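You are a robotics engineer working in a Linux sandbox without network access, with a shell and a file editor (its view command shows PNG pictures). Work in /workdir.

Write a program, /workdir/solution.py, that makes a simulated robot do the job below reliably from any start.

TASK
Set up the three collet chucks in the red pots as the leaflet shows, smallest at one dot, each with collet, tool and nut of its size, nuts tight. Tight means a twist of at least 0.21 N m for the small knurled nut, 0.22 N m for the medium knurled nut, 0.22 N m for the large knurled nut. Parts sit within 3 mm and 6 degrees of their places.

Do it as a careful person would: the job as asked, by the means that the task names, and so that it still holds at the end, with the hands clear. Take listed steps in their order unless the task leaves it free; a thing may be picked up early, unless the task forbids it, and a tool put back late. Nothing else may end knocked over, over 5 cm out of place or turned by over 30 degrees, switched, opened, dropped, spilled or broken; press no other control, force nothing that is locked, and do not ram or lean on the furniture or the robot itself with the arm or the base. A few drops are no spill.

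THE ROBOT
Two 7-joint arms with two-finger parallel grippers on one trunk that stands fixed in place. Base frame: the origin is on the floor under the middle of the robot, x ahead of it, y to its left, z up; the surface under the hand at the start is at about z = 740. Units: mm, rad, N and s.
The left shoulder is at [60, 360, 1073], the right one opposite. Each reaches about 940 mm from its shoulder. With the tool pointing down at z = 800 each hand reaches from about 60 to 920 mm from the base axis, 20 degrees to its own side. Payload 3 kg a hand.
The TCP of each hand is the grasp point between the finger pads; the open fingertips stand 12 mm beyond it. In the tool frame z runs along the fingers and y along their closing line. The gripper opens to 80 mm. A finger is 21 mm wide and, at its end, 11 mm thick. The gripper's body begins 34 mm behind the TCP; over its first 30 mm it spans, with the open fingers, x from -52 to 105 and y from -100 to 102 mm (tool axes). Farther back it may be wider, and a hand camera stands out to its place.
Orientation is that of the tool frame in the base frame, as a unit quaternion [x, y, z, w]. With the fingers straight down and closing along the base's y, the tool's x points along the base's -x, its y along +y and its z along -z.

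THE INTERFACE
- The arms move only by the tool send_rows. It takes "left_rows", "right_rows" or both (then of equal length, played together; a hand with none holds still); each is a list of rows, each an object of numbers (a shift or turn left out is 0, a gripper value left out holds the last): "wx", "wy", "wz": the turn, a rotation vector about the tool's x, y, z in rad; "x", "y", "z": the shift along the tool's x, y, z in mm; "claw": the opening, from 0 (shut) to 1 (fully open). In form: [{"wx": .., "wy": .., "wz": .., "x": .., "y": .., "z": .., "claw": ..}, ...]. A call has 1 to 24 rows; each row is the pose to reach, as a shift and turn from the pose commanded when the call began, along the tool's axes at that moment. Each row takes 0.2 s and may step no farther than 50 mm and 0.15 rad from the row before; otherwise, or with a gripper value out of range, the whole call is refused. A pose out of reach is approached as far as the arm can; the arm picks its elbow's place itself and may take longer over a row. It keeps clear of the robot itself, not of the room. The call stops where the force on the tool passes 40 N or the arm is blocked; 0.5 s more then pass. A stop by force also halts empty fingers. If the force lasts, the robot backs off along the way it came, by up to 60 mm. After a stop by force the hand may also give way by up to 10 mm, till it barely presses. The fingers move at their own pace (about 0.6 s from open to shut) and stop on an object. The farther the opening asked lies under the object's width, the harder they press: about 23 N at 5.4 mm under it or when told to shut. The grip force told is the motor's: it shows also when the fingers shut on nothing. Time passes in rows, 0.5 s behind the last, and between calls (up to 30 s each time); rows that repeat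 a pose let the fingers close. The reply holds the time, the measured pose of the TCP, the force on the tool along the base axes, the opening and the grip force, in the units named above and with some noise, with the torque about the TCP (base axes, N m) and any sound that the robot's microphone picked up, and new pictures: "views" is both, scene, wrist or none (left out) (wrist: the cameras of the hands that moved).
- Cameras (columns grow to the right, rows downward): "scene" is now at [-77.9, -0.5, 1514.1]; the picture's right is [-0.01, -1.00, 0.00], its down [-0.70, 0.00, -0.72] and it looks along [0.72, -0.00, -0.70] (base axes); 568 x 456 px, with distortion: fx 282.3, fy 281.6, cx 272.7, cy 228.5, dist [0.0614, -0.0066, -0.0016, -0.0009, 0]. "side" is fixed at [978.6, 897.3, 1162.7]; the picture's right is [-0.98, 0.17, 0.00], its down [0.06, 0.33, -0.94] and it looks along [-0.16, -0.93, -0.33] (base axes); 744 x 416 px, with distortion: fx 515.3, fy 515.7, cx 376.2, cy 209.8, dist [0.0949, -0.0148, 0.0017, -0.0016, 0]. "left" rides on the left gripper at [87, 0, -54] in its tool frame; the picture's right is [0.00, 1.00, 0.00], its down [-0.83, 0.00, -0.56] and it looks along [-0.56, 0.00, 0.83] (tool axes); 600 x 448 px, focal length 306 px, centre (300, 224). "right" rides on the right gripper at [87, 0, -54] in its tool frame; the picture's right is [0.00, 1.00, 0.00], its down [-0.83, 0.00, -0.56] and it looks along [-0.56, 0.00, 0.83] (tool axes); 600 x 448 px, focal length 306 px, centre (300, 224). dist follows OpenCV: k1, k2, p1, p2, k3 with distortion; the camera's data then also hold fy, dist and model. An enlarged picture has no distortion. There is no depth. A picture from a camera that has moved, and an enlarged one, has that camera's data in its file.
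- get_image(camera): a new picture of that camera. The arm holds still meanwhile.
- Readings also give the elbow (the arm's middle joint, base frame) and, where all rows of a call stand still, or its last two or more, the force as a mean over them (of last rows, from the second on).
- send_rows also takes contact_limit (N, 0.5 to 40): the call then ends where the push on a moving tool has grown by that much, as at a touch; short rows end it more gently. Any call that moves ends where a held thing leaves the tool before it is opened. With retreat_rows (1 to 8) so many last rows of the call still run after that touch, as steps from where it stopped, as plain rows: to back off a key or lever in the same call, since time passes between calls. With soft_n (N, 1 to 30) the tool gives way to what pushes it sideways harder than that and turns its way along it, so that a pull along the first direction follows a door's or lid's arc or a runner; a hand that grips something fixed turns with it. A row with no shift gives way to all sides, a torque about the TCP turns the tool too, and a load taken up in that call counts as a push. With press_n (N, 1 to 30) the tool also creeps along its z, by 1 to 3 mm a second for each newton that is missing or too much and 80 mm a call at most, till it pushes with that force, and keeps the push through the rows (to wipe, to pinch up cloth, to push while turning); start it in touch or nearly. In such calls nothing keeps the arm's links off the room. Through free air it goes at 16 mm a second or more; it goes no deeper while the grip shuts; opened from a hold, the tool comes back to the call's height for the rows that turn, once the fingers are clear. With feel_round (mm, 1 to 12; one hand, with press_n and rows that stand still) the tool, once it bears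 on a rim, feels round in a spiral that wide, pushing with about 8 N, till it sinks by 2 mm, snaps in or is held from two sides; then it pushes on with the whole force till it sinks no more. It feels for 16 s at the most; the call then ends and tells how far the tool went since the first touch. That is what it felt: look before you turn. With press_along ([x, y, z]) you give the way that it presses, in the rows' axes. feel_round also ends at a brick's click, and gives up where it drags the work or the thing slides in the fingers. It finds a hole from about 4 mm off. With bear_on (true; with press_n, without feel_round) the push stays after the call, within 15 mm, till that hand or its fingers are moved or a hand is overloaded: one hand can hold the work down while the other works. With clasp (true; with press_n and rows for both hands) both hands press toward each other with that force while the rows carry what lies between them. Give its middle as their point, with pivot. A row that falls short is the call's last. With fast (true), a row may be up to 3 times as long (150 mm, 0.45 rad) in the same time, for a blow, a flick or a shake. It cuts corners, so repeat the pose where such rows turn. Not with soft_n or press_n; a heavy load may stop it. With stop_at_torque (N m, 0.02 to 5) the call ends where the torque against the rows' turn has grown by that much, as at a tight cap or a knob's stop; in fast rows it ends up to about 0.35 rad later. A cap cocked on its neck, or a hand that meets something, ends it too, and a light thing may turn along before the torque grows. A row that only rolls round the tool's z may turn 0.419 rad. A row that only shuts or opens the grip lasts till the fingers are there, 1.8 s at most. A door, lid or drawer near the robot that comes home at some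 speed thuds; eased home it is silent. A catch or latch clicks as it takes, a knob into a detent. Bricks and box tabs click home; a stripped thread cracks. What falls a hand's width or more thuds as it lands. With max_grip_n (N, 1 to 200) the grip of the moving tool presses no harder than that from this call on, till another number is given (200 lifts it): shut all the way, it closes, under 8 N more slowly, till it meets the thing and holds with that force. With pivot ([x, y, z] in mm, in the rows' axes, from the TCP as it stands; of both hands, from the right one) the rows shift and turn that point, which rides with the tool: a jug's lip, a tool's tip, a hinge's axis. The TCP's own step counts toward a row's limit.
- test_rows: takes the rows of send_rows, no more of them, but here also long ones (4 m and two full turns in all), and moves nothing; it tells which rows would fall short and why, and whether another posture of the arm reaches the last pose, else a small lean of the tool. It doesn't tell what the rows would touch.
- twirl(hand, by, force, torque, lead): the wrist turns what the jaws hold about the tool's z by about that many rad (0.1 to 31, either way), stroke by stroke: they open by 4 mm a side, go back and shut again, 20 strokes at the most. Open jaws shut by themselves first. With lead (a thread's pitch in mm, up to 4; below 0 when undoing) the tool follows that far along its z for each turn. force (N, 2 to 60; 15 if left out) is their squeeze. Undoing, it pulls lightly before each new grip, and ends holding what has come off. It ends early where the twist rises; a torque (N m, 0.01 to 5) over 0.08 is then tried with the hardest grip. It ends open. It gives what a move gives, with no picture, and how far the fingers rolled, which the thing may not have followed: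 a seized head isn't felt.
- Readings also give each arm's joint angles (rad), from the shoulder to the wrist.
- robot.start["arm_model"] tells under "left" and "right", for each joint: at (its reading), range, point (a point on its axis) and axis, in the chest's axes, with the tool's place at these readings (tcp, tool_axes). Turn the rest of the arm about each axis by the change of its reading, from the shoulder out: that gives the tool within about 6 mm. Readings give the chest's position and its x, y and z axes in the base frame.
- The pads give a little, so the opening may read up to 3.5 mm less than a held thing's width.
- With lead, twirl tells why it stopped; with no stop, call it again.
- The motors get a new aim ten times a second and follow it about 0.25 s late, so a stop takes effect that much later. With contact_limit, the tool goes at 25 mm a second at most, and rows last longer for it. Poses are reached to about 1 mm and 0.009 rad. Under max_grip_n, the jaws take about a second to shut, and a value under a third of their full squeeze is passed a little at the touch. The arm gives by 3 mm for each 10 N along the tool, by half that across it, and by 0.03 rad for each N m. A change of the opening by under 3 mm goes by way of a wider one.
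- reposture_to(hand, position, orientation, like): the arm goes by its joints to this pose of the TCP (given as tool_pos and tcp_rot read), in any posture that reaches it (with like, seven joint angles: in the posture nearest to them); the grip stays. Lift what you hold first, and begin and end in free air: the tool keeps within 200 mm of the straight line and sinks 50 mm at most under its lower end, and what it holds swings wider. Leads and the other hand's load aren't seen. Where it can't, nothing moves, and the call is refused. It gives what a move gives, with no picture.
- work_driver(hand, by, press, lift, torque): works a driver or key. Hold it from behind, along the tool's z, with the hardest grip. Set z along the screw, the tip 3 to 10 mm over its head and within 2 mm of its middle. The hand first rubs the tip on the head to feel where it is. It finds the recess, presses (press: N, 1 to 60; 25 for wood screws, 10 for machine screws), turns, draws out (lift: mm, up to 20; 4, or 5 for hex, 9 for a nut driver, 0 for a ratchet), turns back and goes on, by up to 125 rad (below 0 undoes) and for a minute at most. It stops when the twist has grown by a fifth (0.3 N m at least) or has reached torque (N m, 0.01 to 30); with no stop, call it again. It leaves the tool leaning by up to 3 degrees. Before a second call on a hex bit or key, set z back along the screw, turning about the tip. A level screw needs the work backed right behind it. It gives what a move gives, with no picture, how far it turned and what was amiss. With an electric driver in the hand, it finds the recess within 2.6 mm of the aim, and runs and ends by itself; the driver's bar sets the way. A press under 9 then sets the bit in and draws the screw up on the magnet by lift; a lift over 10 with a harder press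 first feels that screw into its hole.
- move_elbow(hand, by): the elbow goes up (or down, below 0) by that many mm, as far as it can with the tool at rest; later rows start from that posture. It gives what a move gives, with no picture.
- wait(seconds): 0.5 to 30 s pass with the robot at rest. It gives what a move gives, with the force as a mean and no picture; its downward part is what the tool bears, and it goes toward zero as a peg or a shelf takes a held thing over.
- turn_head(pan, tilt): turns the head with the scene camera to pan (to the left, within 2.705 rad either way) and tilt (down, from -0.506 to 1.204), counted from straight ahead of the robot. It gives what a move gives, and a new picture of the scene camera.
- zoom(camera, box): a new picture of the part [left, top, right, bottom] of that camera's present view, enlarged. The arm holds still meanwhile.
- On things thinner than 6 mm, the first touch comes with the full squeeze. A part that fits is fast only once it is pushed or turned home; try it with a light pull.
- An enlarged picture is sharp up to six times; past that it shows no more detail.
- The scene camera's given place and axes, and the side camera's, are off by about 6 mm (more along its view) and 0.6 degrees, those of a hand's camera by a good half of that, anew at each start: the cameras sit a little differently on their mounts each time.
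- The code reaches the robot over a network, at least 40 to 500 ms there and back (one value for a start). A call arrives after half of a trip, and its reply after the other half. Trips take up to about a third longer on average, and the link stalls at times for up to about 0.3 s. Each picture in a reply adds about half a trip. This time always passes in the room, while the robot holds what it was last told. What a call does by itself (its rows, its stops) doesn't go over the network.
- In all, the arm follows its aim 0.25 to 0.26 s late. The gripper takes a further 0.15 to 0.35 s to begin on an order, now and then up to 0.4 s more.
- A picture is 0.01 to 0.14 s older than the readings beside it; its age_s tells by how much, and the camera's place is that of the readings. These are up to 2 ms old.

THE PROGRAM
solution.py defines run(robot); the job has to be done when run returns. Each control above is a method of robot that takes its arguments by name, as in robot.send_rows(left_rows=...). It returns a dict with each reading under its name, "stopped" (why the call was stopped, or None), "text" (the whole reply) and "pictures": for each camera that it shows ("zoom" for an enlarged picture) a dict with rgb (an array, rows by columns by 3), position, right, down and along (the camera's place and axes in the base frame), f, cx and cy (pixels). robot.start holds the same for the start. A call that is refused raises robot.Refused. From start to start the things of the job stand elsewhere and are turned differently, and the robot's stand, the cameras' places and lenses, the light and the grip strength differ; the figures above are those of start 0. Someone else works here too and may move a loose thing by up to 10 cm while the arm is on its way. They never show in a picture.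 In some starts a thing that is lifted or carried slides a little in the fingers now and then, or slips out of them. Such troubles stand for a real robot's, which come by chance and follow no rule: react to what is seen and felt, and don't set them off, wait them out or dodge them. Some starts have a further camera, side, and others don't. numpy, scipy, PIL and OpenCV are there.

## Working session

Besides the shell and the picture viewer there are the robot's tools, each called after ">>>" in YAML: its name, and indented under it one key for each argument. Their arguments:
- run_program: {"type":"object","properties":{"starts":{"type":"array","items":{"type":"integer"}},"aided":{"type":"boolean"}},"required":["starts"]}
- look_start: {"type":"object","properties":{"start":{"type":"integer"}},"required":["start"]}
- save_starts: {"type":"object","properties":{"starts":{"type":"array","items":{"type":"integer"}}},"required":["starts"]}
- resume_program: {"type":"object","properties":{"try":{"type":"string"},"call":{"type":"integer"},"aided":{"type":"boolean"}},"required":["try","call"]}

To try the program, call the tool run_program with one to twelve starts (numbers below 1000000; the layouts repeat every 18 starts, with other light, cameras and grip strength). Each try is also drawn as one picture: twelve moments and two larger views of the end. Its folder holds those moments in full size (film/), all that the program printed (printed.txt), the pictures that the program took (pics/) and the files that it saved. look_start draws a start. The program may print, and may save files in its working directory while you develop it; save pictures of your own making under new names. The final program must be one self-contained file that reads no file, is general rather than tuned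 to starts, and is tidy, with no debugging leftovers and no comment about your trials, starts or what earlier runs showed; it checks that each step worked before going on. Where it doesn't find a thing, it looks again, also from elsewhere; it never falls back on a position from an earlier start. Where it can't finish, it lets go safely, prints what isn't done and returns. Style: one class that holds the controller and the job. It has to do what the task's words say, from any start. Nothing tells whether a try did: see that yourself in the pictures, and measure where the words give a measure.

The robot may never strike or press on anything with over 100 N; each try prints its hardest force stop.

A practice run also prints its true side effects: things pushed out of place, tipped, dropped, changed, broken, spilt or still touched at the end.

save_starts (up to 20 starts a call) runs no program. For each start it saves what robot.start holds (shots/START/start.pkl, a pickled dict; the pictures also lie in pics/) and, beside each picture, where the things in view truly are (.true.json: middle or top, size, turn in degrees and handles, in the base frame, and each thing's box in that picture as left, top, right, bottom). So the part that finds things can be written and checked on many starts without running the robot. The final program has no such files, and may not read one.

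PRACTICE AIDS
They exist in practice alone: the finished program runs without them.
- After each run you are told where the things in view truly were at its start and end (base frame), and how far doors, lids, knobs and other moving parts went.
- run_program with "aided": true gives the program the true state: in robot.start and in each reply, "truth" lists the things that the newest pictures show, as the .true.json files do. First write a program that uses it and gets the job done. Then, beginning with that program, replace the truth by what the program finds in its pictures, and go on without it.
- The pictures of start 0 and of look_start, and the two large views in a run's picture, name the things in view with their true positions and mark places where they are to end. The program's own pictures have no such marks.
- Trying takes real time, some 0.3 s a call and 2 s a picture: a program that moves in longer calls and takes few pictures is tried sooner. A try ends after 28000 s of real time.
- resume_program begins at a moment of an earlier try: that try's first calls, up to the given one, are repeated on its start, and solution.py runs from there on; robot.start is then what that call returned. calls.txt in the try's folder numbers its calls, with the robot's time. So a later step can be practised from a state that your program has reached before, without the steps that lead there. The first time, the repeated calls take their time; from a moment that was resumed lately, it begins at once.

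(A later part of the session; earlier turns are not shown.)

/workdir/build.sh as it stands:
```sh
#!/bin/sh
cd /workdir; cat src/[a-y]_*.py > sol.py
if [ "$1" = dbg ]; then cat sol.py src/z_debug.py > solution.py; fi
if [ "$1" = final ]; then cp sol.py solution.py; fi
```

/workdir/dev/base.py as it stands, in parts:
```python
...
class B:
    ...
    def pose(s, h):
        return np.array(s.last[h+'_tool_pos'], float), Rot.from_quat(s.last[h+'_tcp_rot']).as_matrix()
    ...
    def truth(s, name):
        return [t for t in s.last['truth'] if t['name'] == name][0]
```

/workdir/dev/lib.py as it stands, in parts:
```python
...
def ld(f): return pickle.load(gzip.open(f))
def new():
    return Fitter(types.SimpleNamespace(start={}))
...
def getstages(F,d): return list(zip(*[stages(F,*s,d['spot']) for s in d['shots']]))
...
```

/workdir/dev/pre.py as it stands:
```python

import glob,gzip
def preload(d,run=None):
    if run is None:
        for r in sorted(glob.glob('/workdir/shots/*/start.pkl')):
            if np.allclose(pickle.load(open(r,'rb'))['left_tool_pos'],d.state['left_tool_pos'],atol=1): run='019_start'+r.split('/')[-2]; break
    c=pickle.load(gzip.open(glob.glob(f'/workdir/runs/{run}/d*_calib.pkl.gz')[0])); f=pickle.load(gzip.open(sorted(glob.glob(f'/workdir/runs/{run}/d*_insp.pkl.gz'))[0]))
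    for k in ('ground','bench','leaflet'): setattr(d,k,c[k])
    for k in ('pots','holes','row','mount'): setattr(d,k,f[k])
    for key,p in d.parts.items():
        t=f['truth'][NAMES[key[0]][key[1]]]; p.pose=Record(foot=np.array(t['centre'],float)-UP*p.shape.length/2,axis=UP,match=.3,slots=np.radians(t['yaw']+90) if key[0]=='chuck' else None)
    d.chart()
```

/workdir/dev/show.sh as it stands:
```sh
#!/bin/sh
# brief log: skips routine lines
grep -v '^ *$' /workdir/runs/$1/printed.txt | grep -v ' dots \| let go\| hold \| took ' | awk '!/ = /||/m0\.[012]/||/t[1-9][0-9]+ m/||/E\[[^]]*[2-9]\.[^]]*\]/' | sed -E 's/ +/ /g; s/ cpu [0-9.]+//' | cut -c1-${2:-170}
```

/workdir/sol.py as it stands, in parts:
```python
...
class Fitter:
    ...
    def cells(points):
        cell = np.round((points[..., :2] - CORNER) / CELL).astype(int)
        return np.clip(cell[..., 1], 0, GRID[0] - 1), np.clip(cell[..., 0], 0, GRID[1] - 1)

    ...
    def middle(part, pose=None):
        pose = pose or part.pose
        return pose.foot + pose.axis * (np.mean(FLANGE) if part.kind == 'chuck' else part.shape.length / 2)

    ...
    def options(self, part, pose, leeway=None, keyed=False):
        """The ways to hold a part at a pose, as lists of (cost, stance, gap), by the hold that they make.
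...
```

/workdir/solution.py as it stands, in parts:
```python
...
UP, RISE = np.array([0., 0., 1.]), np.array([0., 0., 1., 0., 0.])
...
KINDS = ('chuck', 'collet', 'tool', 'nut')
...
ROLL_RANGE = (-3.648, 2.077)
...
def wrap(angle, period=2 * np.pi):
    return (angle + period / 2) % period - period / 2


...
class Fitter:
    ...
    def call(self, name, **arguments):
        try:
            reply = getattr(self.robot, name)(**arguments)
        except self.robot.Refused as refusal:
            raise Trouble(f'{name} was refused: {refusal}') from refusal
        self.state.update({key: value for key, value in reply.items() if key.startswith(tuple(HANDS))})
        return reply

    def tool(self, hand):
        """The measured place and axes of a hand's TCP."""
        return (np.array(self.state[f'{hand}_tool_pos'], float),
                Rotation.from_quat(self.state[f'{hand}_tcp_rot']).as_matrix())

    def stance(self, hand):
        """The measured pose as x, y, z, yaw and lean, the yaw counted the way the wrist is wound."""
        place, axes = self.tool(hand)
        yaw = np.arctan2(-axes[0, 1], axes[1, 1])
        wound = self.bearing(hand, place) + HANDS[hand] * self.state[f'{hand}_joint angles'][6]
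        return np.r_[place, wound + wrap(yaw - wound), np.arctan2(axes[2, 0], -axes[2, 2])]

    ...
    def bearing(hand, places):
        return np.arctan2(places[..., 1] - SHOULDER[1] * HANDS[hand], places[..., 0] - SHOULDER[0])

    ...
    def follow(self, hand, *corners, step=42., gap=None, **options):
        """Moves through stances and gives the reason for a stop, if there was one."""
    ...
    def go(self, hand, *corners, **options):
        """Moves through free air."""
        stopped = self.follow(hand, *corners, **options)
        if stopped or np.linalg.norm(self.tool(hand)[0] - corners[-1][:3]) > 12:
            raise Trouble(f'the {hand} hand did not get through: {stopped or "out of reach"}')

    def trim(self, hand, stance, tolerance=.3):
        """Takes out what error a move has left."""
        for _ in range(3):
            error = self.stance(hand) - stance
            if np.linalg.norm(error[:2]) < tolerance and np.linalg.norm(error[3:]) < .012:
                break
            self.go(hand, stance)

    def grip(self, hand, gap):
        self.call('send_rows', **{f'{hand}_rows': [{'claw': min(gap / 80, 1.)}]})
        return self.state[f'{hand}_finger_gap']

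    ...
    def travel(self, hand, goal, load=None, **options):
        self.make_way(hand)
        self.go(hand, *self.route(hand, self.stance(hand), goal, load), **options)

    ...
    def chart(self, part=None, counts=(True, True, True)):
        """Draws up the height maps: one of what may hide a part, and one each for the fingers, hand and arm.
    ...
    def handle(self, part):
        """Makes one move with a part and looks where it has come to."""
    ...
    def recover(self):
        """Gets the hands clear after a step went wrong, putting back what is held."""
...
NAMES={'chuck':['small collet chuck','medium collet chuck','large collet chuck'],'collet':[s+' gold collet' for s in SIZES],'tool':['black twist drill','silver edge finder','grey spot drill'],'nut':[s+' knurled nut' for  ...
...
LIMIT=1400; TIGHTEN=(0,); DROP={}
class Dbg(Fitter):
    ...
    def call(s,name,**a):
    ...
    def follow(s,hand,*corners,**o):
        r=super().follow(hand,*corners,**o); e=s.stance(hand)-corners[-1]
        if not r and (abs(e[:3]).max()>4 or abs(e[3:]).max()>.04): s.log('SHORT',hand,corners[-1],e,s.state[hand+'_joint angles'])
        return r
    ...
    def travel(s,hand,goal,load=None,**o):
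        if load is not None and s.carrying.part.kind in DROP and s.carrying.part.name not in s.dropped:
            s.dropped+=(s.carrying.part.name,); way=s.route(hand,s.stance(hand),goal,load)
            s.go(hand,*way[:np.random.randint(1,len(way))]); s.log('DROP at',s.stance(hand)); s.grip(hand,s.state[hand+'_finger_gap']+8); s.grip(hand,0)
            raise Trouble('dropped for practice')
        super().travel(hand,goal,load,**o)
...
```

```bash
cd /workdir; grep -v '^ *$' runs/021_start10/printed.txt | tail -36 | cut -c1-220
```

```text
[18 26s]  let go [620.6  190.3  841.7   -0.78   0.08]
[21 28s] PLAN small collet left 26.0 [ 600.   -180.    774.5    -0.52    0.  ] [620.17 189.42 869.2   -0.52   0.  ] 33.0 33.0 cost 0.8 cpu 0.5
[28 40s]  took 16.2 21.9 N
[32 45s]  hold [619. 188. 891.] t0 m0.00 E[-0.1  0.3  0.2] tt0 | seen [620. 188. 890.] t1 m0.51 E[ 0.6 -0.1 -0.8] tt0
[37 50s]  let go [619.5  190.1  868.1   -0.52  -0.  ]
[41 57s] PLAN small tool right 48.0 [ 710.07 -236.27  796.24    1.83   -0.09] [620.03 189.17 889.24   1.05  -0.09] 24.0 24.0 cost 1.3 cpu 0.4
[48 69s]  took 7.2 21.5 N
[52 75s]  hold [618. 189. 921.] t1 m0.00 E[-0.5 -0.2 -0.4] tt1 | seen [619. 189. 921.] t2 m0.82 E[-0.1  0.2 -0.3] tt1
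[55 79s]  let go [621.   188.8  889.7    1.05  -0.09]
[60 88s] PLAN small nut left 21.7 [ 507.   -245.    764.7    -0.52    0.  ] [620.17 189.42 878.45  -0.52   0.  ] 44.0 44.0 cost 0.7 cpu 0.6
[69 103s]  took 27.0 22.5 N
[73 110s]  hold [622. 188. 936.] t0 m0.00 E[ 0.7 -0.   0.6] tt0 | seen [622. 187. 935.] t0 m0.32 E[ 1.2 -0.5  0.4] tt0
[78 116s]  let go [619.9  190.3  876.8   -0.53   0.  ]
(170.0, 865.0, -91.0)
[87 191s]    twirl None [619.3, 190.0, 875.7] [-0.2, -0.1, 0.4] 42.4 : 17.994 strokes: 7
(-140.0, 861.0, -91.0)
[90 216s]    twirl None [620.1, 190.0, 875.8] [0.2, -1.0, -0.2] 42.3 : 4.992 strokes: 3
(-66.0, 860.0, -91.0)
[91 216s] READY
0.06 None rolled 2.00 [0.0, -0.03, -0.02] [0.4, -0.5, -0.2] 27.1 22.2 (-180.0, 859.0, -91.0)
[100 239s]    send_rows stopped in row 3 (left hand): the torque grew by the amount asked; the commanded pose is now the mea [619.7, 189.7, 874.5] [0.0, 0.4, 0.2] 27.2 
0.06 stopped in row 3 (left hand): the torque grew by the amount asked; the commanded pose is now the measured one rolled 0.14 [-0.02, 0.0, -0.04] [0.0, 0.4, 0.2] 27.2 22.1 (173.0, 859.0, -89.0)
[105 244s]    send_rows stopped in row 3 (left hand): the torque grew by the amount asked; the commanded pose is now the mea [619.8, 189.8, 874.5] [0.1, 0.7, -0.2] 27.2 
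0.1 stopped in row 3 (left hand): the torque grew by the amount asked; the commanded pose is now the measured one rolled 0.10 [0.0, 0.05, -0.03] [0.1, 0.7, -0.2] 27.2 21.9 (168.0, 859.0, -89.0)
[110 249s]    send_rows stopped in row 3 (left hand): the torque grew by the amount asked; the commanded pose is now the mea [620.4, 189.8, 874.8] [1.3, 0.6, 0.1] 26.9 
0.14 stopped in row 3 (left hand): the torque grew by the amount asked; the commanded pose is now the measured one rolled 0.09 [-0.04, -0.01, 0.04] [1.3, 0.6, 0.1] 26.9 22.0 (166.0, 859.0, -89.0)
[115 254s]    send_rows stopped in row 3 (left hand): the torque grew by the amount asked; the commanded pose is now the mea [620.4, 189.9, 874.7] [0.6, 0.8, -0.1] 27.0 
0.18 stopped in row 3 (left hand): the torque grew by the amount asked; the commanded pose is now the measured one rolled 0.13 [-0.04, 0.02, -0.09] [0.6, 0.8, -0.1] 27.0 22.5 (164.0, 859.0, -89.0)
0.2 None rolled 2.00 [0.02, 0.01, 0.11] [0.2, -0.8, 0.3] 27.4 22.1 (160.0, 859.0, -91.0)
0.22 None rolled 2.00 [-0.01, 0.0, 0.1] [-0.7, 0.0, -0.2] 27.1 21.3 (158.0, 859.0, -91.0)
0.24 None rolled 2.00 [0.04, -0.05, 0.1] [-1.1, -0.7, 0.1] 27.3 22.0 (157.0, 859.0, -91.0)
0.26 None rolled 2.00 [0.02, 0.0, 0.14] [-0.2, 0.2, 0.3] 27.3 22.2 (156.0, 859.0, -91.0)
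0.28 None rolled 1.99 [-0.02, -0.02, 0.16] [0.2, -0.1, -0.3] 27.1 21.4 (155.0, 859.0, -91.0)
0.32 None rolled 2.00 [0.0, 0.02, 0.14] [-3.6, -0.4, 1.6] 27.1 21.5 (154.0, 859.0, -91.0)
0.36 None rolled 2.00 [-0.01, -0.04, 0.05] [0.0, -0.8, -0.8] 27.5 22.2 (154.0, 859.0, -91.0)
0.42 None rolled 2.00 [0.01, 0.0, 0.15] [-0.4, 0.1, -0.1] 27.5 21.8 (153.0, 859.0, -91.0)
```

```bash
cd /workdir; cat > dev/e13.py <<'E'
def run(robot):
    global LIMIT; LIMIT=5000
    d=Dbg(robot); d.log=lambda *a:0
    hand='left'; c=np.r_[620.3,189.8,870.]
    start=np.r_[c,d.bearing(hand,c)+np.mean(ROLL_RANGE)+1.5,0]
    def yaw():
        d.call('get_image',camera='scene'); t=d.truth['small knurled nut']; return t['yaw'],d.truth['small collet chuck']['yaw']
    for z,step,n in ((2.5,.1,16),(2.5,.4,6),(2.5,.03,20),(7,.1,16),(7,.4,6)):
        out=[]
        for T in (.16,.19,.22,.25,.28,.31,.34):
            d.go(hand,start+RISE*z,step=42); m0=d.state['left_moment'][2]; d.grip(hand,0); y0=d.stance(hand)[3]; m=d.state['left_moment'][2]
            r=d.call('send_rows',left_rows=[{'wz':step*i} for i in range(1,n+1)],stop_at_torque=T)
            y1=d.stance(hand)[3]; d.grip(hand,42)
            out.append(f'{T}:{m-m0:.2f}/{y0-y1:.2f}{"S" if r["stopped"] else ""}')
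            if not r['stopped']: break
        print(z,step,*out,yaw())
    for z in (2.5,7):
        d.go(hand,start+RISE*z)
        for f in (60,):
            r=d.call('twirl',hand=hand,by=6,lead=1.5,force=f,torque=.33); print(z,f,r['text'].split('head pan')[-1].replace('\n',' ')[20:],d.tool(hand)[0],yaw())
    print(' '*2100)
E
./build.sh dbg; cat dev/pre.py dev/e13.py >> solution.py
```

```text
(no output)
```

>>> resume_program:
  try: "021_start10"
  call: 157
  aided: true

```text
start 10: the program ran to its end; ended at 376 s after 34 calls; force stops 0; side effects: none; picture: runs/022_start10/film.png
truly, at the start (base frame, mm): small collet chuck middle [665.0, 245.0, 791.0], turned -51.0 degrees; small gold collet middle [600.0, -180.0, 759.0], turned -90.0 degrees; black twist drill middle [710.0, -236.0, 778.0], turned -90.0 degrees; medium collet chuck middle [722.0, 106.0, 791.0], turned 53.0 degrees; medium gold collet middle [569.0, -241.0, 756.0], turned -18.0 degrees; silver edge finder middle [710.0, -124.0, 780.0], turned -50.0 degrees; large collet chuck middle [519.0, 242.0, 791.0], turned -124.0 degrees; large gold collet middle [535.0, -74.0, 757.0], turned 174.0 degrees; grey spot drill middle [710.0, -180.0, 781.0], turned -10.0 degrees; small knurled nut middle [507.0, -245.0, 751.0], turned 172.0 degrees; medium knurled nut middle [448.0, 24.0, 751.0], turned 92.0 degrees; large knurled nut middle [453.0, -133.0, 751.0], turned -5.0 degrees
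truly, at the end (base frame, mm): small collet chuck middle [620.0, 190.0, 805.0], turned -90.0 degrees; small gold collet middle [590.0, -176.0, 760.0], turned -80.0 degrees; black twist drill middle [628.0, 198.0, 869.0], turned 7.0 degrees; medium collet chuck middle [722.0, 106.0, 791.0], turned 53.0 degrees; medium gold collet middle [569.0, -241.0, 756.0], turned -18.0 degrees; silver edge finder middle [710.0, -124.0, 780.0], turned -50.0 degrees; large collet chuck middle [519.0, 242.0, 791.0], turned -124.0 degrees; large gold collet middle [535.0, -74.0, 757.0], turned 174.0 degrees; grey spot drill middle [710.0, -180.0, 781.0], turned -10.0 degrees; small knurled nut middle [507.0, -245.0, 751.0], turned 172.0 degrees; medium knurled nut middle [448.0, 24.0, 751.0], turned 92.0 degrees; large knurled nut middle [453.0, -133.0, 751.0], turned -5.0 degrees; leaflet middle [940.0, 209.0, 873.0], turned -99.0 degrees
2.5 0.1 0.16:-0.02/1.60 (172.0, -90.0)
2.5 0.4 0.16:0.00/2.40 (172.0, -90.0)
2.5 0.03 0.16:0.03/0.60 (172.0, -91.0)
7 0.1 0.16:0.04/1.59 (172.0, -91.0)
7 0.4 0.16:0.02/2.40 (172.0, -91.0)
2.5 60 ] fingers rolled: 6.004 strokes: 3 [620.1 190.6 872.6] (172.0, -90.0)
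7 60 ] fingers rolled: 6.004 strokes: 3 [619.1 190.3 877. ] (172.0, -90.0)
```

```bash
cd /workdir; grep -v '^ *$' runs/022*/printed.txt | cut -c1-220
```

```text
2.5 0.1 0.16:-0.02/1.60 (172.0, -90.0)
2.5 0.4 0.16:0.00/2.40 (172.0, -90.0)
2.5 0.03 0.16:0.03/0.60 (172.0, -91.0)
7 0.1 0.16:0.04/1.59 (172.0, -91.0)
7 0.4 0.16:0.02/2.40 (172.0, -91.0)
2.5 60 ] fingers rolled: 6.004 strokes: 3 [620.1 190.6 872.6] (172.0, -90.0)
7 60 ] fingers rolled: 6.004 strokes: 3 [619.1 190.3 877. ] (172.0, -90.0)
```

```bash
cd /workdir; cat > dev/e13.py <<'E'
def run(robot):
    global LIMIT; LIMIT=5000
    d=Dbg(robot); preload(d); d.log=lambda *a:0
    def look(p): p.pose.match=.3; p.pose.slots=None
    d.look_again=look
    for k in KINDS: d.handle(d.parts[k,0]); d.parts[k,0].done=True
    hand='left'; c=np.r_[d.pots[0],870.]
    start=np.r_[c,d.bearing(hand,c)+np.mean(ROLL_RANGE)+1.5,0]
    def yaw():
        d.call('get_image',camera='scene'); t=d.truth['small knurled nut']; return t['yaw'],d.truth['small collet chuck']['yaw']
    d.chart(); d.travel(hand,start+RISE*50,gap=42); d.follow(hand,start+RISE*9,step=5.,contact_limit=5); d.trim(hand,start+RISE*9)
    print(yaw())
    d.call('twirl',hand=hand,by=18,lead=1.5); d.go(hand,start+RISE*6)
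    d.call('twirl',hand=hand,by=6.5,lead=1.5); print(yaw())
    for z,step,n in ((2.5,.03,20),(2.5,.1,16),(2.5,.4,6),(8,.1,16),(8,.4,6)):
        out=[]
        for T in (.13,.16,.19,.22,.25,.28,.31,.34,.37,.4):
            d.go(hand,start+RISE*z,step=42); m0=d.state['left_moment'][2]; d.grip(hand,0); y0=d.stance(hand)[3]; m=d.state['left_moment'][2]
            r=d.call('send_rows',left_rows=[{'wz':step*i} for i in range(1,n+1)],stop_at_torque=T)
            y1=d.stance(hand)[3]; d.grip(hand,42)
            out.append(f'{T}:{m-m0:.2f}/{y0-y1:.2f}{"S" if r["stopped"] else ""}')
            if not r['stopped'] and T>.15: break
        print(z,step,*out,yaw())
    for z in (2.5,8):
        d.go(hand,start+RISE*z)
        r=d.call('twirl',hand=hand,by=6,lead=1.5,force=60,torque=.33); print(z,r['text'].split('head pan')[-1].replace('\n',' ')[20:],d.tool(hand)[0],yaw())
    print(' '*2100)
E
./build.sh dbg; cat dev/pre.py dev/e13.py >> solution.py
```

```text
(no output)
```

>>> run_program:
  starts: [10,8]
  aided: true

```text
start 10: the program crashed; ended at 96 s after 60 calls; force stops 0; side effects: none; picture: runs/023_start10/film.png
truly, at the start (base frame, mm): small collet chuck middle [665.0, 245.0, 791.0], turned -51.0 degrees; small gold collet middle [600.0, -180.0, 759.0], turned -90.0 degrees; black twist drill middle [710.0, -236.0, 778.0], turned -90.0 degrees; medium collet chuck middle [722.0, 106.0, 791.0], turned 53.0 degrees; medium gold collet middle [569.0, -241.0, 756.0], turned -18.0 degrees; silver edge finder middle [710.0, -124.0, 780.0], turned -50.0 degrees; large collet chuck middle [519.0, 242.0, 791.0], turned -124.0 degrees; large gold collet middle [535.0, -74.0, 757.0], turned 174.0 degrees; grey spot drill middle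 [710.0, -180.0, 781.0], turned -10.0 degrees; small knurled nut middle [507.0, -245.0, 751.0], turned 172.0 degrees; medium knurled nut middle [448.0, 24.0, 751.0], turned 92.0 degrees; large knurled nut middle [453.0, -133.0, 751.0], turned -5.0 degrees
truly, at the end (base frame, mm): small collet chuck middle [620.0, 190.0, 805.0], turned -90.0 degrees; small gold collet middle [620.0, 190.0, 852.0], turned -90.0 degrees; black twist drill middle [620.0, 189.0, 871.0], turned -135.0 degrees; medium collet chuck middle [722.0, 106.0, 791.0], turned 53.0 degrees; medium gold collet middle [569.0, -241.0, 756.0], turned -18.0 degrees; silver edge finder middle [710.0, -124.0, 780.0], turned -50.0 degrees; large collet chuck middle [519.0, 242.0, 791.0], turned -124.0 degrees; large gold collet middle [535.0, -74.0, 757.0], turned 174.0 degrees; grey spot drill middle [710.0, -180.0, 781.0], turned -10.0 degrees; small knurled nut middle [445.0, -184.0, 751.0], turned 158.0 degrees; medium knurled nut middle [448.0, 24.0, 751.0], turned 92.0 degrees; large knurled nut middle [453.0, -133.0, 751.0], turned -5.0 degrees
Traceback (most recent call last):
  File "solution.py", line 1478, in run
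    for k in KINDS: d.handle(d.parts[k,0]); d.parts[k,0].done=True
                    ~~~~~~~~^^^^^^^^^^^^^^
  File "solution.py", line 1246, in handle
    hold = self.take(part, move)
  File "solution.py", line 1441, in take
    h=super().take(part,move); s.log(' took',s.state[move.hand+'_finger_gap'],s.state[move.hand+'_grip_force'],'N'); return h
  File "solution.py", line 1170, in take
    raise Trouble(f'the {part.name} is no longer where it was')
<run_path>.Trouble: the small nut is no longer where it was

start 8: the program ran to its end; ended at 520 s after 228 calls; force stops 1, the hardest at 40 N; side effects: none; picture: runs/023_start8/film.png
truly, at the start (base frame, mm): small collet chuck middle [519.0, 305.0, 791.0], turned -154.0 degrees; small gold collet middle [486.0, -34.0, 754.0], turned -167.0 degrees; black twist drill middle [660.0, -186.0, 778.0], turned -90.0 degrees; medium collet chuck middle [667.0, 194.0, 791.0], turned -56.0 degrees; medium gold collet middle [545.0, -282.0, 756.0], turned 139.0 degrees; silver edge finder middle [660.0, -74.0, 780.0], turned -50.0 degrees; large collet chuck middle [418.0, 233.0, 791.0], turned 94.0 degrees; large gold collet middle [570.0, -17.0, 752.0], turned -15.0 degrees; grey spot drill middle [660.0, -130.0, 781.0], turned -10.0 degrees; small knurled nut middle [428.0, -227.0, 751.0], turned 161.0 degrees; medium knurled nut middle [430.0, -22.0, 751.0], turned -114.0 degrees; large knurled nut middle [448.0, -92.0, 751.0], turned -153.0 degrees; leaflet middle [874.0, 67.0, 873.0], turned -101.0 degrees
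truly, at the end (base frame, mm): small collet chuck middle [570.0, 240.0, 805.0], turned -91.0 degrees; small gold collet middle [570.0, 240.0, 852.0], turned -174.0 degrees; black twist drill middle [570.0, 240.0, 871.0], turned 78.0 degrees; medium collet chuck middle [667.0, 194.0, 791.0], turned -56.0 degrees; medium gold collet middle [545.0, -282.0, 756.0], turned 139.0 degrees; silver edge finder middle [660.0, -74.0, 780.0], turned -50.0 degrees; large collet chuck middle [418.0, 233.0, 791.0], turned 94.0 degrees; large gold collet middle [570.0, -17.0, 752.0], turned -15.0 degrees; grey spot drill middle [660.0, -130.0, 781.0], turned -10.0 degrees; small knurled nut middle [570.0, 240.0, 859.0], turned 142.0 degrees; medium knurled nut middle [430.0, -22.0, 751.0], turned -114.0 degrees; large knurled nut middle [448.0, -92.0, 751.0], turned -153.0 degrees; leaflet middle [874.0, 67.0, 873.0], turned -101.0 degrees
-0.01/1.01S 0.31:0.04/1.59 (145.0, -91.0)
8 0.4 0.13:-0.02/0.03S 0.16:-0.03/0.17S 0.19:-0.05/0.22S 0.22:-0.01/0.26S 0.25:-0.02/0.46S 0.28:0.02/0.50S 0.31:0.04/2.40 (146.0, -91.0)
2.5 ] stops so far: 1, the hardest at 40 N fingers rolled: 6.004 strokes: 3 [570.2 239.9 872.2] (144.0, -91.0)
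8 ] stops so far: 1, the hardest at 40 N fingers rolled: 6.004 strokes: 3 [570.9 240.3 878.6] (142.0, -91.0)
```

```bash
cd /workdir; grep -v '^ *$' runs/023*/printed.txt | cut -c1-220
```

```text
runs/023_start10/printed.txt:Traceback (most recent call last):
runs/023_start10/printed.txt:  File "<frozen runpy>", line 203, in _run_module_as_main
runs/023_start10/printed.txt:  File "<frozen runpy>", line 88, in _run_code
runs/023_start10/printed.txt:    got = runpy.run_path("solution.py")["run"](Robot())
runs/023_start10/printed.txt:  File "solution.py", line 1478, in run
runs/023_start10/printed.txt:    for k in KINDS: d.handle(d.parts[k,0]); d.parts[k,0].done=True
runs/023_start10/printed.txt:                    ~~~~~~~~^^^^^^^^^^^^^^
runs/023_start10/printed.txt:  File "solution.py", line 1246, in handle
runs/023_start10/printed.txt:    hold = self.take(part, move)
runs/023_start10/printed.txt:  File "solution.py", line 1441, in take
runs/023_start10/printed.txt:    h=super().take(part,move); s.log(' took',s.state[move.hand+'_finger_gap'],s.state[move.hand+'_grip_force'],'N'); return h
runs/023_start10/printed.txt:  File "solution.py", line 1170, in take
runs/023_start10/printed.txt:    raise Trouble(f'the {part.name} is no longer where it was')
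runs/023_start10/printed.txt:<run_path>.Trouble: the small nut is no longer where it was
runs/023_start8/printed.txt:(161.0, -90.0)
runs/023_start8/printed.txt:(-159.0, -91.0)
runs/023_start8/printed.txt:2.5 0.03 0.13:0.00/0.60 0.16:0.00/0.22S 0.19:-0.01/0.04S 0.22:0.02/0.07S 0.25:-0.02/0.10S 0.28:0.04/0.59 (147.0, -91.0)
runs/023_start8/printed.txt:2.5 0.1 0.13:-0.02/0.02S 0.16:-0.01/0.07S 0.19:0.01/0.08S 0.22:0.02/0.11S 0.25:0.00/0.15S 0.28:-0.05/1.59 (146.0, -91.0)
runs/023_start8/printed.txt:2.5 0.4 0.13:0.00/0.07S 0.16:-0.03/0.24S 0.19:-0.01/0.37S 0.22:0.02/0.46S 0.25:0.05/0.54S 0.28:0.04/2.40 (147.0, -91.0)
runs/023_start8/printed.txt:8 0.1 0.13:0.04/0.03S 0.16:0.01/0.12S 0.19:0.00/0.13S 0.22:0.01/0.18S 0.25:-0.01/0.42S 0.28:-0.01/1.01S 0.31:0.04/1.59 (145.0, -91.0)
runs/023_start8/printed.txt:8 0.4 0.13:-0.02/0.03S 0.16:-0.03/0.17S 0.19:-0.05/0.22S 0.22:-0.01/0.26S 0.25:-0.02/0.46S 0.28:0.02/0.50S 0.31:0.04/2.40 (146.0, -91.0)
runs/023_start8/printed.txt:2.5 ] stops so far: 1, the hardest at 40 N fingers rolled: 6.004 strokes: 3 [570.2 239.9 872.2] (144.0, -91.0)
runs/023_start8/printed.txt:8 ] stops so far: 1, the hardest at 40 N fingers rolled: 6.004 strokes: 3 [570.9 240.3 878.6] (142.0, -91.0)
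```

```bash
cd /workdir; grep -v 'amount asked\|as much as was asked' runs/023_start8/log.txt | awk 'length($0)>150' | grep -i 'stop\|force' | cut -c1-330 | head; grep -n twirl runs/023_start8/log.txt | cut -c1-200
```

```text
35 53 send_rows left 5 4 [570.8  239.9  868.5   -0.     0.08] [-0.2, 1.3, 0.4] 16.0 30.0 [0.161, 0.29, 0.066, 2.253, -0.009, 0.681, 0.232] stopped in row 5 (left hand): the force on the tool passed its limit at 40 N (the readings are from after the stop); the commanded pose is now the measured one
63:84 206 twirl left 0  [569.6  239.6  875.1   -1.81  -0.01] [0.1, 0.5, -0.6] 42.1 0.1 [-0.222, 0.278, 0.44, 2.309, -0.194, 0.597, -1.447] 
65:86 232 twirl left 0  [569.9  240.1  874.2   -2.88   0.01] [-0.4, 0.2, -0.6] 42.1 0.0 [-0.387, 0.302, 0.6, 2.316, -0.309, 0.588, -2.429] 
196:223 490 twirl left 0  [570.2  239.9  872.2   -2.37   0.  ] [-0.1, 0.1, -0.5] 42.5 0.0 [-0.278, 0.291, 0.494, 2.311, -0.253, 0.586, -1.963] 
199:227 520 twirl left 0  [570.9  240.3  878.6   -2.38   0.  ] [0.3, 0.4, -0.7] 41.2 0.1 [-0.319, 0.283, 0.536, 2.311, -0.26, 0.6, -1.962] 
```

```bash
cd /workdir; cat >> dev/pre.py <<'E'
def stack(d,size=0):
    def look(p): p.pose.match=.3; p.pose.slots=None
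    d.look_again=look
    for k in KINDS:
        p=d.parts[k,size]
        for _ in range(3):
            try: d.handle(p); break
            except Trouble as e:
                print(e); d.recover(); d.call('get_image',camera='scene'); t=d.truth[NAMES[k][size]]
                p.pose=Record(foot=np.array(t['centre'],float)-UP*p.shape.length/2,axis=UP,match=.3,slots=np.radians(t['yaw']+90) if k=='chuck' else None)
        p.done=True
E
cat > dev/e14.py <<'E'
def run(robot):
    global LIMIT; LIMIT=5000
    d=Dbg(robot); preload(d); d.log=lambda *a:0; stack(d)
    hand='left'; c=np.r_[d.pots[0],870.]
    start=np.r_[c,d.bearing(hand,c)+np.mean(ROLL_RANGE)+1.,0]
    def yaw():
        d.call('get_image',camera='scene'); return d.truth['small knurled nut']['yaw']-d.truth['small collet chuck']['yaw']
    y00=yaw(); phi=lambda: int(round(wrap(y00-yaw(),360)))
    d.chart(); d.travel(hand,start+RISE*50,gap=42); d.follow(hand,start+RISE*9,step=5.,contact_limit=5); d.trim(hand,start+RISE*9)
    d.call('twirl',hand=hand,by=18,lead=1.5); d.go(hand,start+RISE*6)
    d.call('twirl',hand=hand,by=6.5,lead=1.5)
    def stroke(angle,step,z=6,force=200,**o):
        d.go(hand,start+RISE*z); d.call('send_rows',left_rows=[{'claw':0}],max_grip_n=force); y0=d.stance(hand)[3]; n=int(np.ceil(abs(angle)/step))
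        r=d.call('send_rows',left_rows=[{'wz':angle*i/n} for i in range(1,n+1)],**o); y1=d.stance(hand)[3]; d.grip(hand,42)
        return f'{np.degrees(y0-y1):.0f}{"S" if r["stopped"] else ""}>{phi()}'
    def series():
        print('series',phi(),*[f'{T}:'+stroke(.168,.007,stop_at_torque=T) for T in (.08,.12,.16,.2,.24,.28,.32,.36)])
    stroke(np.radians(-3-phi()),.1); series()
    stroke(np.radians(-3-phi()),.1)
    print('weak',phi(),*[stroke(2,.1,force=20) for _ in range(7)],d.state['left_grip_force'])
    series()
    stroke(np.radians(-3-phi()),.1)
    print('weak high',phi(),*[stroke(2,.1,z=8.5,force=20) for _ in range(4)])
    print(' '*2100)
E
./build.sh dbg; cat dev/pre.py dev/e14.py >> solution.py
```

```text
(no output)
```

>>> run_program:
  starts: [13,2]
  aided: true

```text
start 13: the program ran to its end; ended at 571 s after 246 calls; force stops 0; side effects: none; picture: runs/024_start13/film.png
truly, at the start (base frame, mm): small collet chuck middle [601.0, 251.0, 791.0], turned -48.0 degrees; small gold collet middle [682.0, -206.0, 754.0], turned 26.0 degrees; black twist drill middle [760.0, -236.0, 778.0], turned -90.0 degrees; medium collet chuck middle [839.0, 274.0, 762.0], turned -110.0 degrees; medium gold collet middle [581.0, -187.0, 756.0], turned 66.0 degrees; silver edge finder middle [760.0, -124.0, 780.0], turned -50.0 degrees; large collet chuck middle [522.0, 218.0, 791.0], turned 54.0 degrees; large gold collet middle [731.0, -59.0, 757.0], turned -161.0 degrees; grey spot drill middle [760.0, -180.0, 781.0], turned -10.0 degrees; small knurled nut middle [600.0, -305.0, 751.0], turned 109.0 degrees; medium knurled nut middle [575.0, -131.0, 751.0], turned 159.0 degrees; large knurled nut middle [514.0, -199.0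, 751.0], turned -112.0 degrees
truly, at the end (base frame, mm): small collet chuck middle [670.0, 190.0, 805.0], turned -91.0 degrees; small gold collet middle [670.0, 190.0, 852.0], turned -150.0 degrees; black twist drill middle [670.0, 190.0, 871.0], turned -133.0 degrees; medium collet chuck middle [839.0, 274.0, 762.0], turned -110.0 degrees; medium gold collet middle [581.0, -187.0, 756.0], turned 66.0 degrees; silver edge finder middle [760.0, -124.0, 780.0], turned -50.0 degrees; large collet chuck middle [522.0, 218.0, 791.0], turned 54.0 degrees; large gold collet middle [731.0, -59.0, 757.0], turned -161.0 degrees; grey spot drill middle [760.0, -180.0, 781.0], turned -10.0 degrees; small knurled nut middle [670.0, 190.0, 859.0], turned -100.0 degrees; medium knurled nut middle [575.0, -131.0, 751.0], turned 159.0 degrees; large knurled nut middle [514.0, -199.0, 751.0], turned -112.0 degrees; leaflet middle [980.0, 151.0, 873.0], turned -95.0 degrees
series -3 0.08:3S>-1 0.12:4S>3 0.16:3S>6 0.2:3S>9 0.24:2S>11 0.28:1S>12 0.32:2S>14 0.36:5S>16
weak -1 114>9 115>10 114>11 115>12 115>13 114>14 115>14 0.1
series 14 0.08:0S>14 0.12:0S>14 0.16:-0S>14 0.2:0S>14 0.24:0S>15 0.28:0S>15 0.32:1S>15 0.36:3S>17
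weak high -1 114>9 114>11 114>12 114>13

start 2: the program ran to its end; ended at 495 s after 246 calls; force stops 0; side effects: none; picture: runs/024_start2/film.png
truly, at the start (base frame, mm): small collet chuck middle [678.0, 59.0, 791.0], turned -129.0 degrees; small gold collet middle [680.0, -213.0, 754.0], turned -170.0 degrees; black twist drill middle [710.0, -386.0, 778.0], turned -90.0 degrees; medium collet chuck middle [797.0, -6.0, 791.0], turned 160.0 degrees; medium gold collet middle [559.0, -421.0, 756.0], turned -137.0 degrees; silver edge finder middle [710.0, -274.0, 780.0], turned -50.0 degrees; large collet chuck middle [480.0, 98.0, 791.0], turned -58.0 degrees; large gold collet middle [503.0, -123.0, 757.0], turned 98.0 degrees; grey spot drill middle [710.0, -330.0, 781.0], turned -10.0 degrees; small knurled nut middle [444.0, -410.0, 751.0], turned 76.0 degrees; medium knurled nut middle [508.0, -192.0, 751.0], turned -56.0 degrees; large knurled nut middle [467.0, -327.0, 751.0], turned -162.0 degrees
truly, at the end (base frame, mm): small collet chuck middle [620.0, 40.0, 805.0], turned -91.0 degrees; small gold collet middle [620.0, 40.0, 852.0], turned -174.0 degrees; black twist drill middle [620.0, 40.0, 871.0], turned -89.0 degrees; medium collet chuck middle [797.0, -6.0, 791.0], turned 160.0 degrees; medium gold collet middle [559.0, -421.0, 756.0], turned -137.0 degrees; silver edge finder middle [710.0, -274.0, 780.0], turned -50.0 degrees; large collet chuck middle [480.0, 98.0, 791.0], turned -58.0 degrees; large gold collet middle [503.0, -123.0, 757.0], turned 98.0 degrees; grey spot drill middle [710.0, -330.0, 781.0], turned -10.0 degrees; small knurled nut middle [620.0, 40.0, 859.0], turned 53.0 degrees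; medium knurled nut middle [508.0, -192.0, 751.0], turned -56.0 degrees; large knurled nut middle [467.0, -327.0, 751.0], turned -162.0 degrees; leaflet middle [947.0, -163.0, 873.0], turned -88.0 degrees
series -4 0.08:3S>-1 0.12:5S>4 0.16:2S>6 0.2:2S>8 0.24:2S>11 0.28:2S>13 0.32:7S>15 0.36:9>18
weak 17 114>18 115>18 115>18 114>18 115>18 114>19 115>19 0.1
series 19 0.08:0S>19 0.12:0S>19 0.16:0S>19 0.2:0S>19 0.24:1S>19 0.28:1S>19 0.32:9>21 0.36:9>23
weak high 22 114>22 115>22 114>22 114>22
```

```bash
cd /workdir; grep -hv '^ *$' runs/024*/printed.txt | cut -c1-220
```

```text
series -3 0.08:3S>-1 0.12:4S>3 0.16:3S>6 0.2:3S>9 0.24:2S>11 0.28:1S>12 0.32:2S>14 0.36:5S>16
weak -1 114>9 115>10 114>11 115>12 115>13 114>14 115>14 0.1
series 14 0.08:0S>14 0.12:0S>14 0.16:-0S>14 0.2:0S>14 0.24:0S>15 0.28:0S>15 0.32:1S>15 0.36:3S>17
weak high -1 114>9 114>11 114>12 114>13
series -4 0.08:3S>-1 0.12:5S>4 0.16:2S>6 0.2:2S>8 0.24:2S>11 0.28:2S>13 0.32:7S>15 0.36:9>18
weak 17 114>18 115>18 115>18 114>18 115>18 114>19 115>19 0.1
series 19 0.08:0S>19 0.12:0S>19 0.16:0S>19 0.2:0S>19 0.24:1S>19 0.28:1S>19 0.32:9>21 0.36:9>23
weak high 22 114>22 115>22 114>22 114>22
```

```bash
cd /workdir
for s in 8 13 17; do echo == $s; dev/show.sh 019_start$s 150 | grep -v "^\[.*insp" | head -32; done
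```

```text
== 8
[87 184s] spots chuck (664,192)603 (420,232)583 (520,306)390 (520,302)372 (412,230)268 | true [[519.0, 305.0, 791.0], [667.0, 194.0, 791.0], [418.0, 2
[118 237s] PLAN small chuck left 85.0 [519.14 304.66 828.2 -0.59 0.17] [570.62 240.03 842.2 0.52 0.17] 38.0 38.0 cost 1.3
[148 292s] PLAN medium chuck left 85.0 [666.72 193.68 828.24 -2.54 -0.09] [570.43 149.83 842.24 -3.14 -0.09] 41.0 41.0 cost 0.6
[178 345s] PLAN large chuck right 85.0 [418.59 233.15 828.25 0.59 0. ] [570.18 59.9 842.25 0.52 0. ] 48.0 48.0 cost 0.5
[180 353s] SHORT right [418.59 233.15 868.25 0.59 0. ] [ 1.11 0.85 4.25 0.01 -0. ] [0.693, 0.721, 0.4, 1.599, -0.335, 0.89, 0.621]
[205 392s] spots collet (546,-282)309 (486,-34)210 (572,-12)-18 | true [[486.0, -34.0, 754.0], [545.0, -282.0, 756.0], [570.0, -17.0, 752.0]]
[235 447s] = large collet [570. -17. 752.] t83 m0.56 E[ 0.3 -0.3 0.2] tt82
[238 459s] PLAN small collet left 26.0 [486.45 -34.27 769.24 0. 0.09] [569.99 239.44 869.53 -0.26 0.09] 33.0 33.0 cost 1.7
[271 518s] PLAN medium collet right 30.0 [ 545.28 -281.51 773.25 0.52 0. ] [569.55 150.09 868.44 0.52 0. ] 37.0 37.0 cost 1.8
no way was found to grip the large collet; trying again
[307 594s] = large collet [570. -17. 752.] t82 m0.56 E[ 0.2 -0.2 0. ] tt82
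no way was found to grip the large collet; trying again
[318 631s] = large collet [570. -17. 752.] t82 m0.50 E[ 0.3 -0. 0. ] tt82
no way was found to grip the large collet; trying again
[329 665s] = large collet [570. -17. 752.] t82 m0.51 E[ 0.3 -0.2 0. ] tt82
no way was found to grip the large collet; trying again
[340 698s] = large collet [570. -17. 752.] t82 m0.47 E[0.2 0. 0. ] tt82
no way was found to grip the large collet; trying again
[351 734s] = large collet [570. -17. 752.] t82 m0.54 E[ 0.3 -0. 0. ] tt82
no way was found to grip the large collet; trying again
[362 772s] = large collet [570. -17. 752.] t82 m0.50 E[0.2 0.1 0. ] tt82
no way was found to grip the large collet; trying again
[373 803s] = large collet [570. -17. 752.] t82 m0.53 E[ 0.3 -0.1 0. ] tt82
no way was found to grip the large collet; trying again
[384 833s] = large collet [570. -17. 752.] t82 m0.51 E[-0. -0.1 0. ] tt82
no way was found to grip the large collet; trying again
Giving up: not every collet could be set up
Not done: large collet, small tool, medium tool, large tool, small nut, medium nut, large nut
END 389 862.8 +++++-------
== 13
[86 196s] spots chuck (522,218)1020 (600,250)562 (848,272)-298 (576,348)-324 (744,348)-250 (660,348)-291 | true [[601.0, 251.0, 791.0], [839.0, 274.0,
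[116 259s] = medium chuck [839. 274. 762.] t74 m0.35 E[0.1 0.2 0.2] tt74
[117 259s] PLAN small chuck left 85.0 [600.85 250.71 828.25 -2.4 0. ] [670.19 189.79 842.25 -3.14 0. ] 38.0 38.0 cost 0.7
no way was found to grip the medium chuck; trying again
[155 350s] = medium chuck [839. 274. 762.] t74 m0.37 E[0. 0.2 0.2] tt74
[159 371s] PLAN large chuck right 85.0 [521.81 217.78 828.25 0.66 0. ] [670.19 10.09 842.25 1.31 0. ] 48.0 48.0 cost 0.6
no way was found to grip the medium chuck; trying again
[201 470s] = medium chuck [839. 274. 762.] t74 m0.36 E[-0.1 0.2 0.2] tt74
no way was found to grip the medium chuck; trying again
[212 511s] = medium chuck [839. 274. 762.] t74 m0.37 E[0.1 0.2 0.2] tt74
no way was found to grip the medium chuck; trying again
[223 552s] = medium chuck [839. 274. 762.] t74 m0.39 E[0.3 0. 0.2] tt74
no way was found to grip the medium chuck; trying again
[234 596s] = medium chuck [839. 274. 762.] t74 m0.37 E[-0.1 0.3 0.2] tt74
no way was found to grip the medium chuck; trying again
[245 636s] = medium chuck [839. 274. 762.] t74 m0.39 E[-0.1 0.2 0.2] tt74
no way was found to grip the medium chuck; trying again
[256 678s] = medium chuck [839. 274. 762.] t74 m0.40 E[0.2 0.1 0.2] tt74
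no way was found to grip the medium chuck; trying again
[267 717s] = medium chuck [839. 274. 762.] t74 m0.39 E[-0. 0.1 0.2] tt74
no way was found to grip the medium chuck; trying again
Giving up: not every chuck could be set up
Not done: medium chuck, small collet, medium collet, large collet, small tool, medium tool, large tool, small nut, medium nut, large nut
END 272 749.4 +-+---------
== 17
[18 40s] SHORT left [ 687.89 28.65 1048.27 -2.6 0.38] [-1.79 -4.45 -1.07 -0. 0. ] [0.255, 0.463, 0.377, 1.578, -0.606, 1.038, -1.731]
[69 160s] SHORT left [489.38 67.2 910.62 -0.52 0. ] [-4.58 1.1 0.78 -0. -0. ] [-0.162, 0.206, 0.756, 2.335, -0.227, 0.668, 0.234]
[87 194s] spots chuck (360,120)407 (352,114)34 (634,178)-793 (362,426)-167 (952,-2)-79 (510,298)-343 (426,298)-338 (594,298)-320 | true [[359.0, 119.0
[117 260s] = medium chuck [634. 183. 762.] t74 m0.37 E[-0.2 0.1 0.2] tt74
[117 260s] = large chuck [363. 415. 762.] t74 m0.32 E[-0.1 -0.6 0.2] tt74
[119 274s] PLAN small chuck right 85.0 [359.3 118.7 828.24 0.79 0.09] [520.18 139.87 842.24 1.31 0.09] 38.0 38.0 cost 1.0
no way was found to grip the medium chuck; trying again
[159 364s] = medium chuck [634. 183. 762.] t74 m0.35 E[-0.2 0.3 0.2] tt74
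[163 384s] PLAN large chuck left 85.0 [349.89 447.26 773.93 -1.18 -0.6 ] [520.51 -42.34 848.49 -1.31 0.7 ] 48.0 48.0 cost 6.4
[191 433s] PLAN large chuck left 85.0 [518.98 -40.74 850. -2.66 0. ] [519.97 -40.32 842.25 -3.67 0. ] 48.0 48.0 cost 0.5
no way was found to grip the medium chuck; trying again
[222 501s] = medium chuck [634. 183. 762.] t74 m0.37 E[-0.1 0.1 0.2] tt74
no way was found to grip the medium chuck; trying again
[231 527s] = medium chuck [634. 183. 762.] t74 m0.35 E[-0.1 0.1 0.2] tt74
no way was found to grip the medium chuck; trying again
[241 555s] = medium chuck [634. 183. 762.] t74 m0.34 E[-0.1 0.1 0.2] tt74
no way was found to grip the medium chuck; trying again
[251 587s] = medium chuck [634. 183. 762.] t74 m0.38 E[-0.1 -0. 0.2] tt74
no way was found to grip the medium chuck; trying again
[260 617s] = medium chuck [634. 183. 762.] t74 m0.37 E[ 0. -0.1 0.2] tt74
no way was found to grip the medium chuck; trying again
[269 644s] = medium chuck [634. 183. 762.] t74 m0.38 E[ 0.1 -0.1 0.2] tt74
no way was found to grip the medium chuck; trying again
[278 672s] = medium chuck [634. 183. 762.] t74 m0.37 E[-0.2 -0. 0.2] tt74
no way was found to grip the medium chuck; trying again
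Giving up: not every chuck could be set up
Not done: medium chuck, small collet, medium collet, large collet, small tool, medium tool, large tool, small nut, medium nut, large nut
END 282 702.9 +-+---------
```

```bash
cd /workdir; cat >> dev/lib.py <<'E'
def scene(run,n=-1):
    """Fitter restored from the n-th insp dump (or the last one at/before call n if n>40)."""
    c=ld(glob.glob(f'/workdir/runs/{run}/d*_calib.pkl.gz')[0]); fs=sorted(glob.glob(f'/workdir/runs/{run}/d*_insp.pkl.gz'))
    f=[f for f in fs if int(f.split('/d')[-1][:4])<=n][-1] if n>40 else fs[n]
    d=ld(f); F=new(); F.mount=d['mount']; F.state=d['state']
    for k in ('ground','bench','leaflet'): setattr(F,k,c[k])
    for k in ('pots','holes','row'): setattr(F,k,d[k])
    for k,p in d['poses'].items(): F.parts[k].pose=p; F.parts[k].first=d['firsts'][k]; F.parts[k].done=d['done'][k]
    F.spots=[Record(**dict(s,shape=F.parts[s['kind'],1].shape)) for s in d['spotlist']]
    F.reachable=lambda *a:True; F.chart(); return F,d
def hmap(F,c,half=160,k=1.5):
    x,y=np.meshgrid(np.arange(-half,half,1/k),np.arange(-half,half,1/k))
    h=F.layers[0][F.cells(np.dstack([c[0]-y,c[1]-x]))]
    return cv2.applyColorMap((np.sqrt(h/270)*255).clip(0,255).astype(np.uint8),cv2.COLORMAP_TURBO)
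E
cat > dev/v1.py <<'E'
from lib import *
ims=[];ims2=[]
for run,key in (('019_start8',('collet',2)),('019_start13',('chuck',1)),('019_start17',('chuck',1))):
    F,d=scene(run); p=F.parts[key]; ims.append(hmap(F,F.middle(p)))
    print(run,p.pose.foot,p.pose.axis)
    F.chart(p,(False,True,True)); t=F.options(p,p.pose); print({k:(round(v[0][0],1)) for k,v in t.items()})
    st=getstages(F,d); ims2.append(cv2.resize(st[2][0].rgb[...,::-1],(480,360)))
cv2.imwrite('/workdir/tmp/a.png',np.vstack([np.hstack(ims),np.hstack(ims2)]))
E
export OMP_NUM_THREADS=1 OPENBLAS_NUM_THREADS=1; ./build.sh; cd dev; timeout 300 python3 v1.py
```

```text
019_start8 [566.36 -33.45 749.5 ] [0.23 0.96 0.15]
{}
019_start13 [806.51 311.07 748.53] [ 0.64 -0.72  0.27]
{}
019_start17 [626.4  231.59 748.53] [ 0.15 -0.95  0.27]
{}
```

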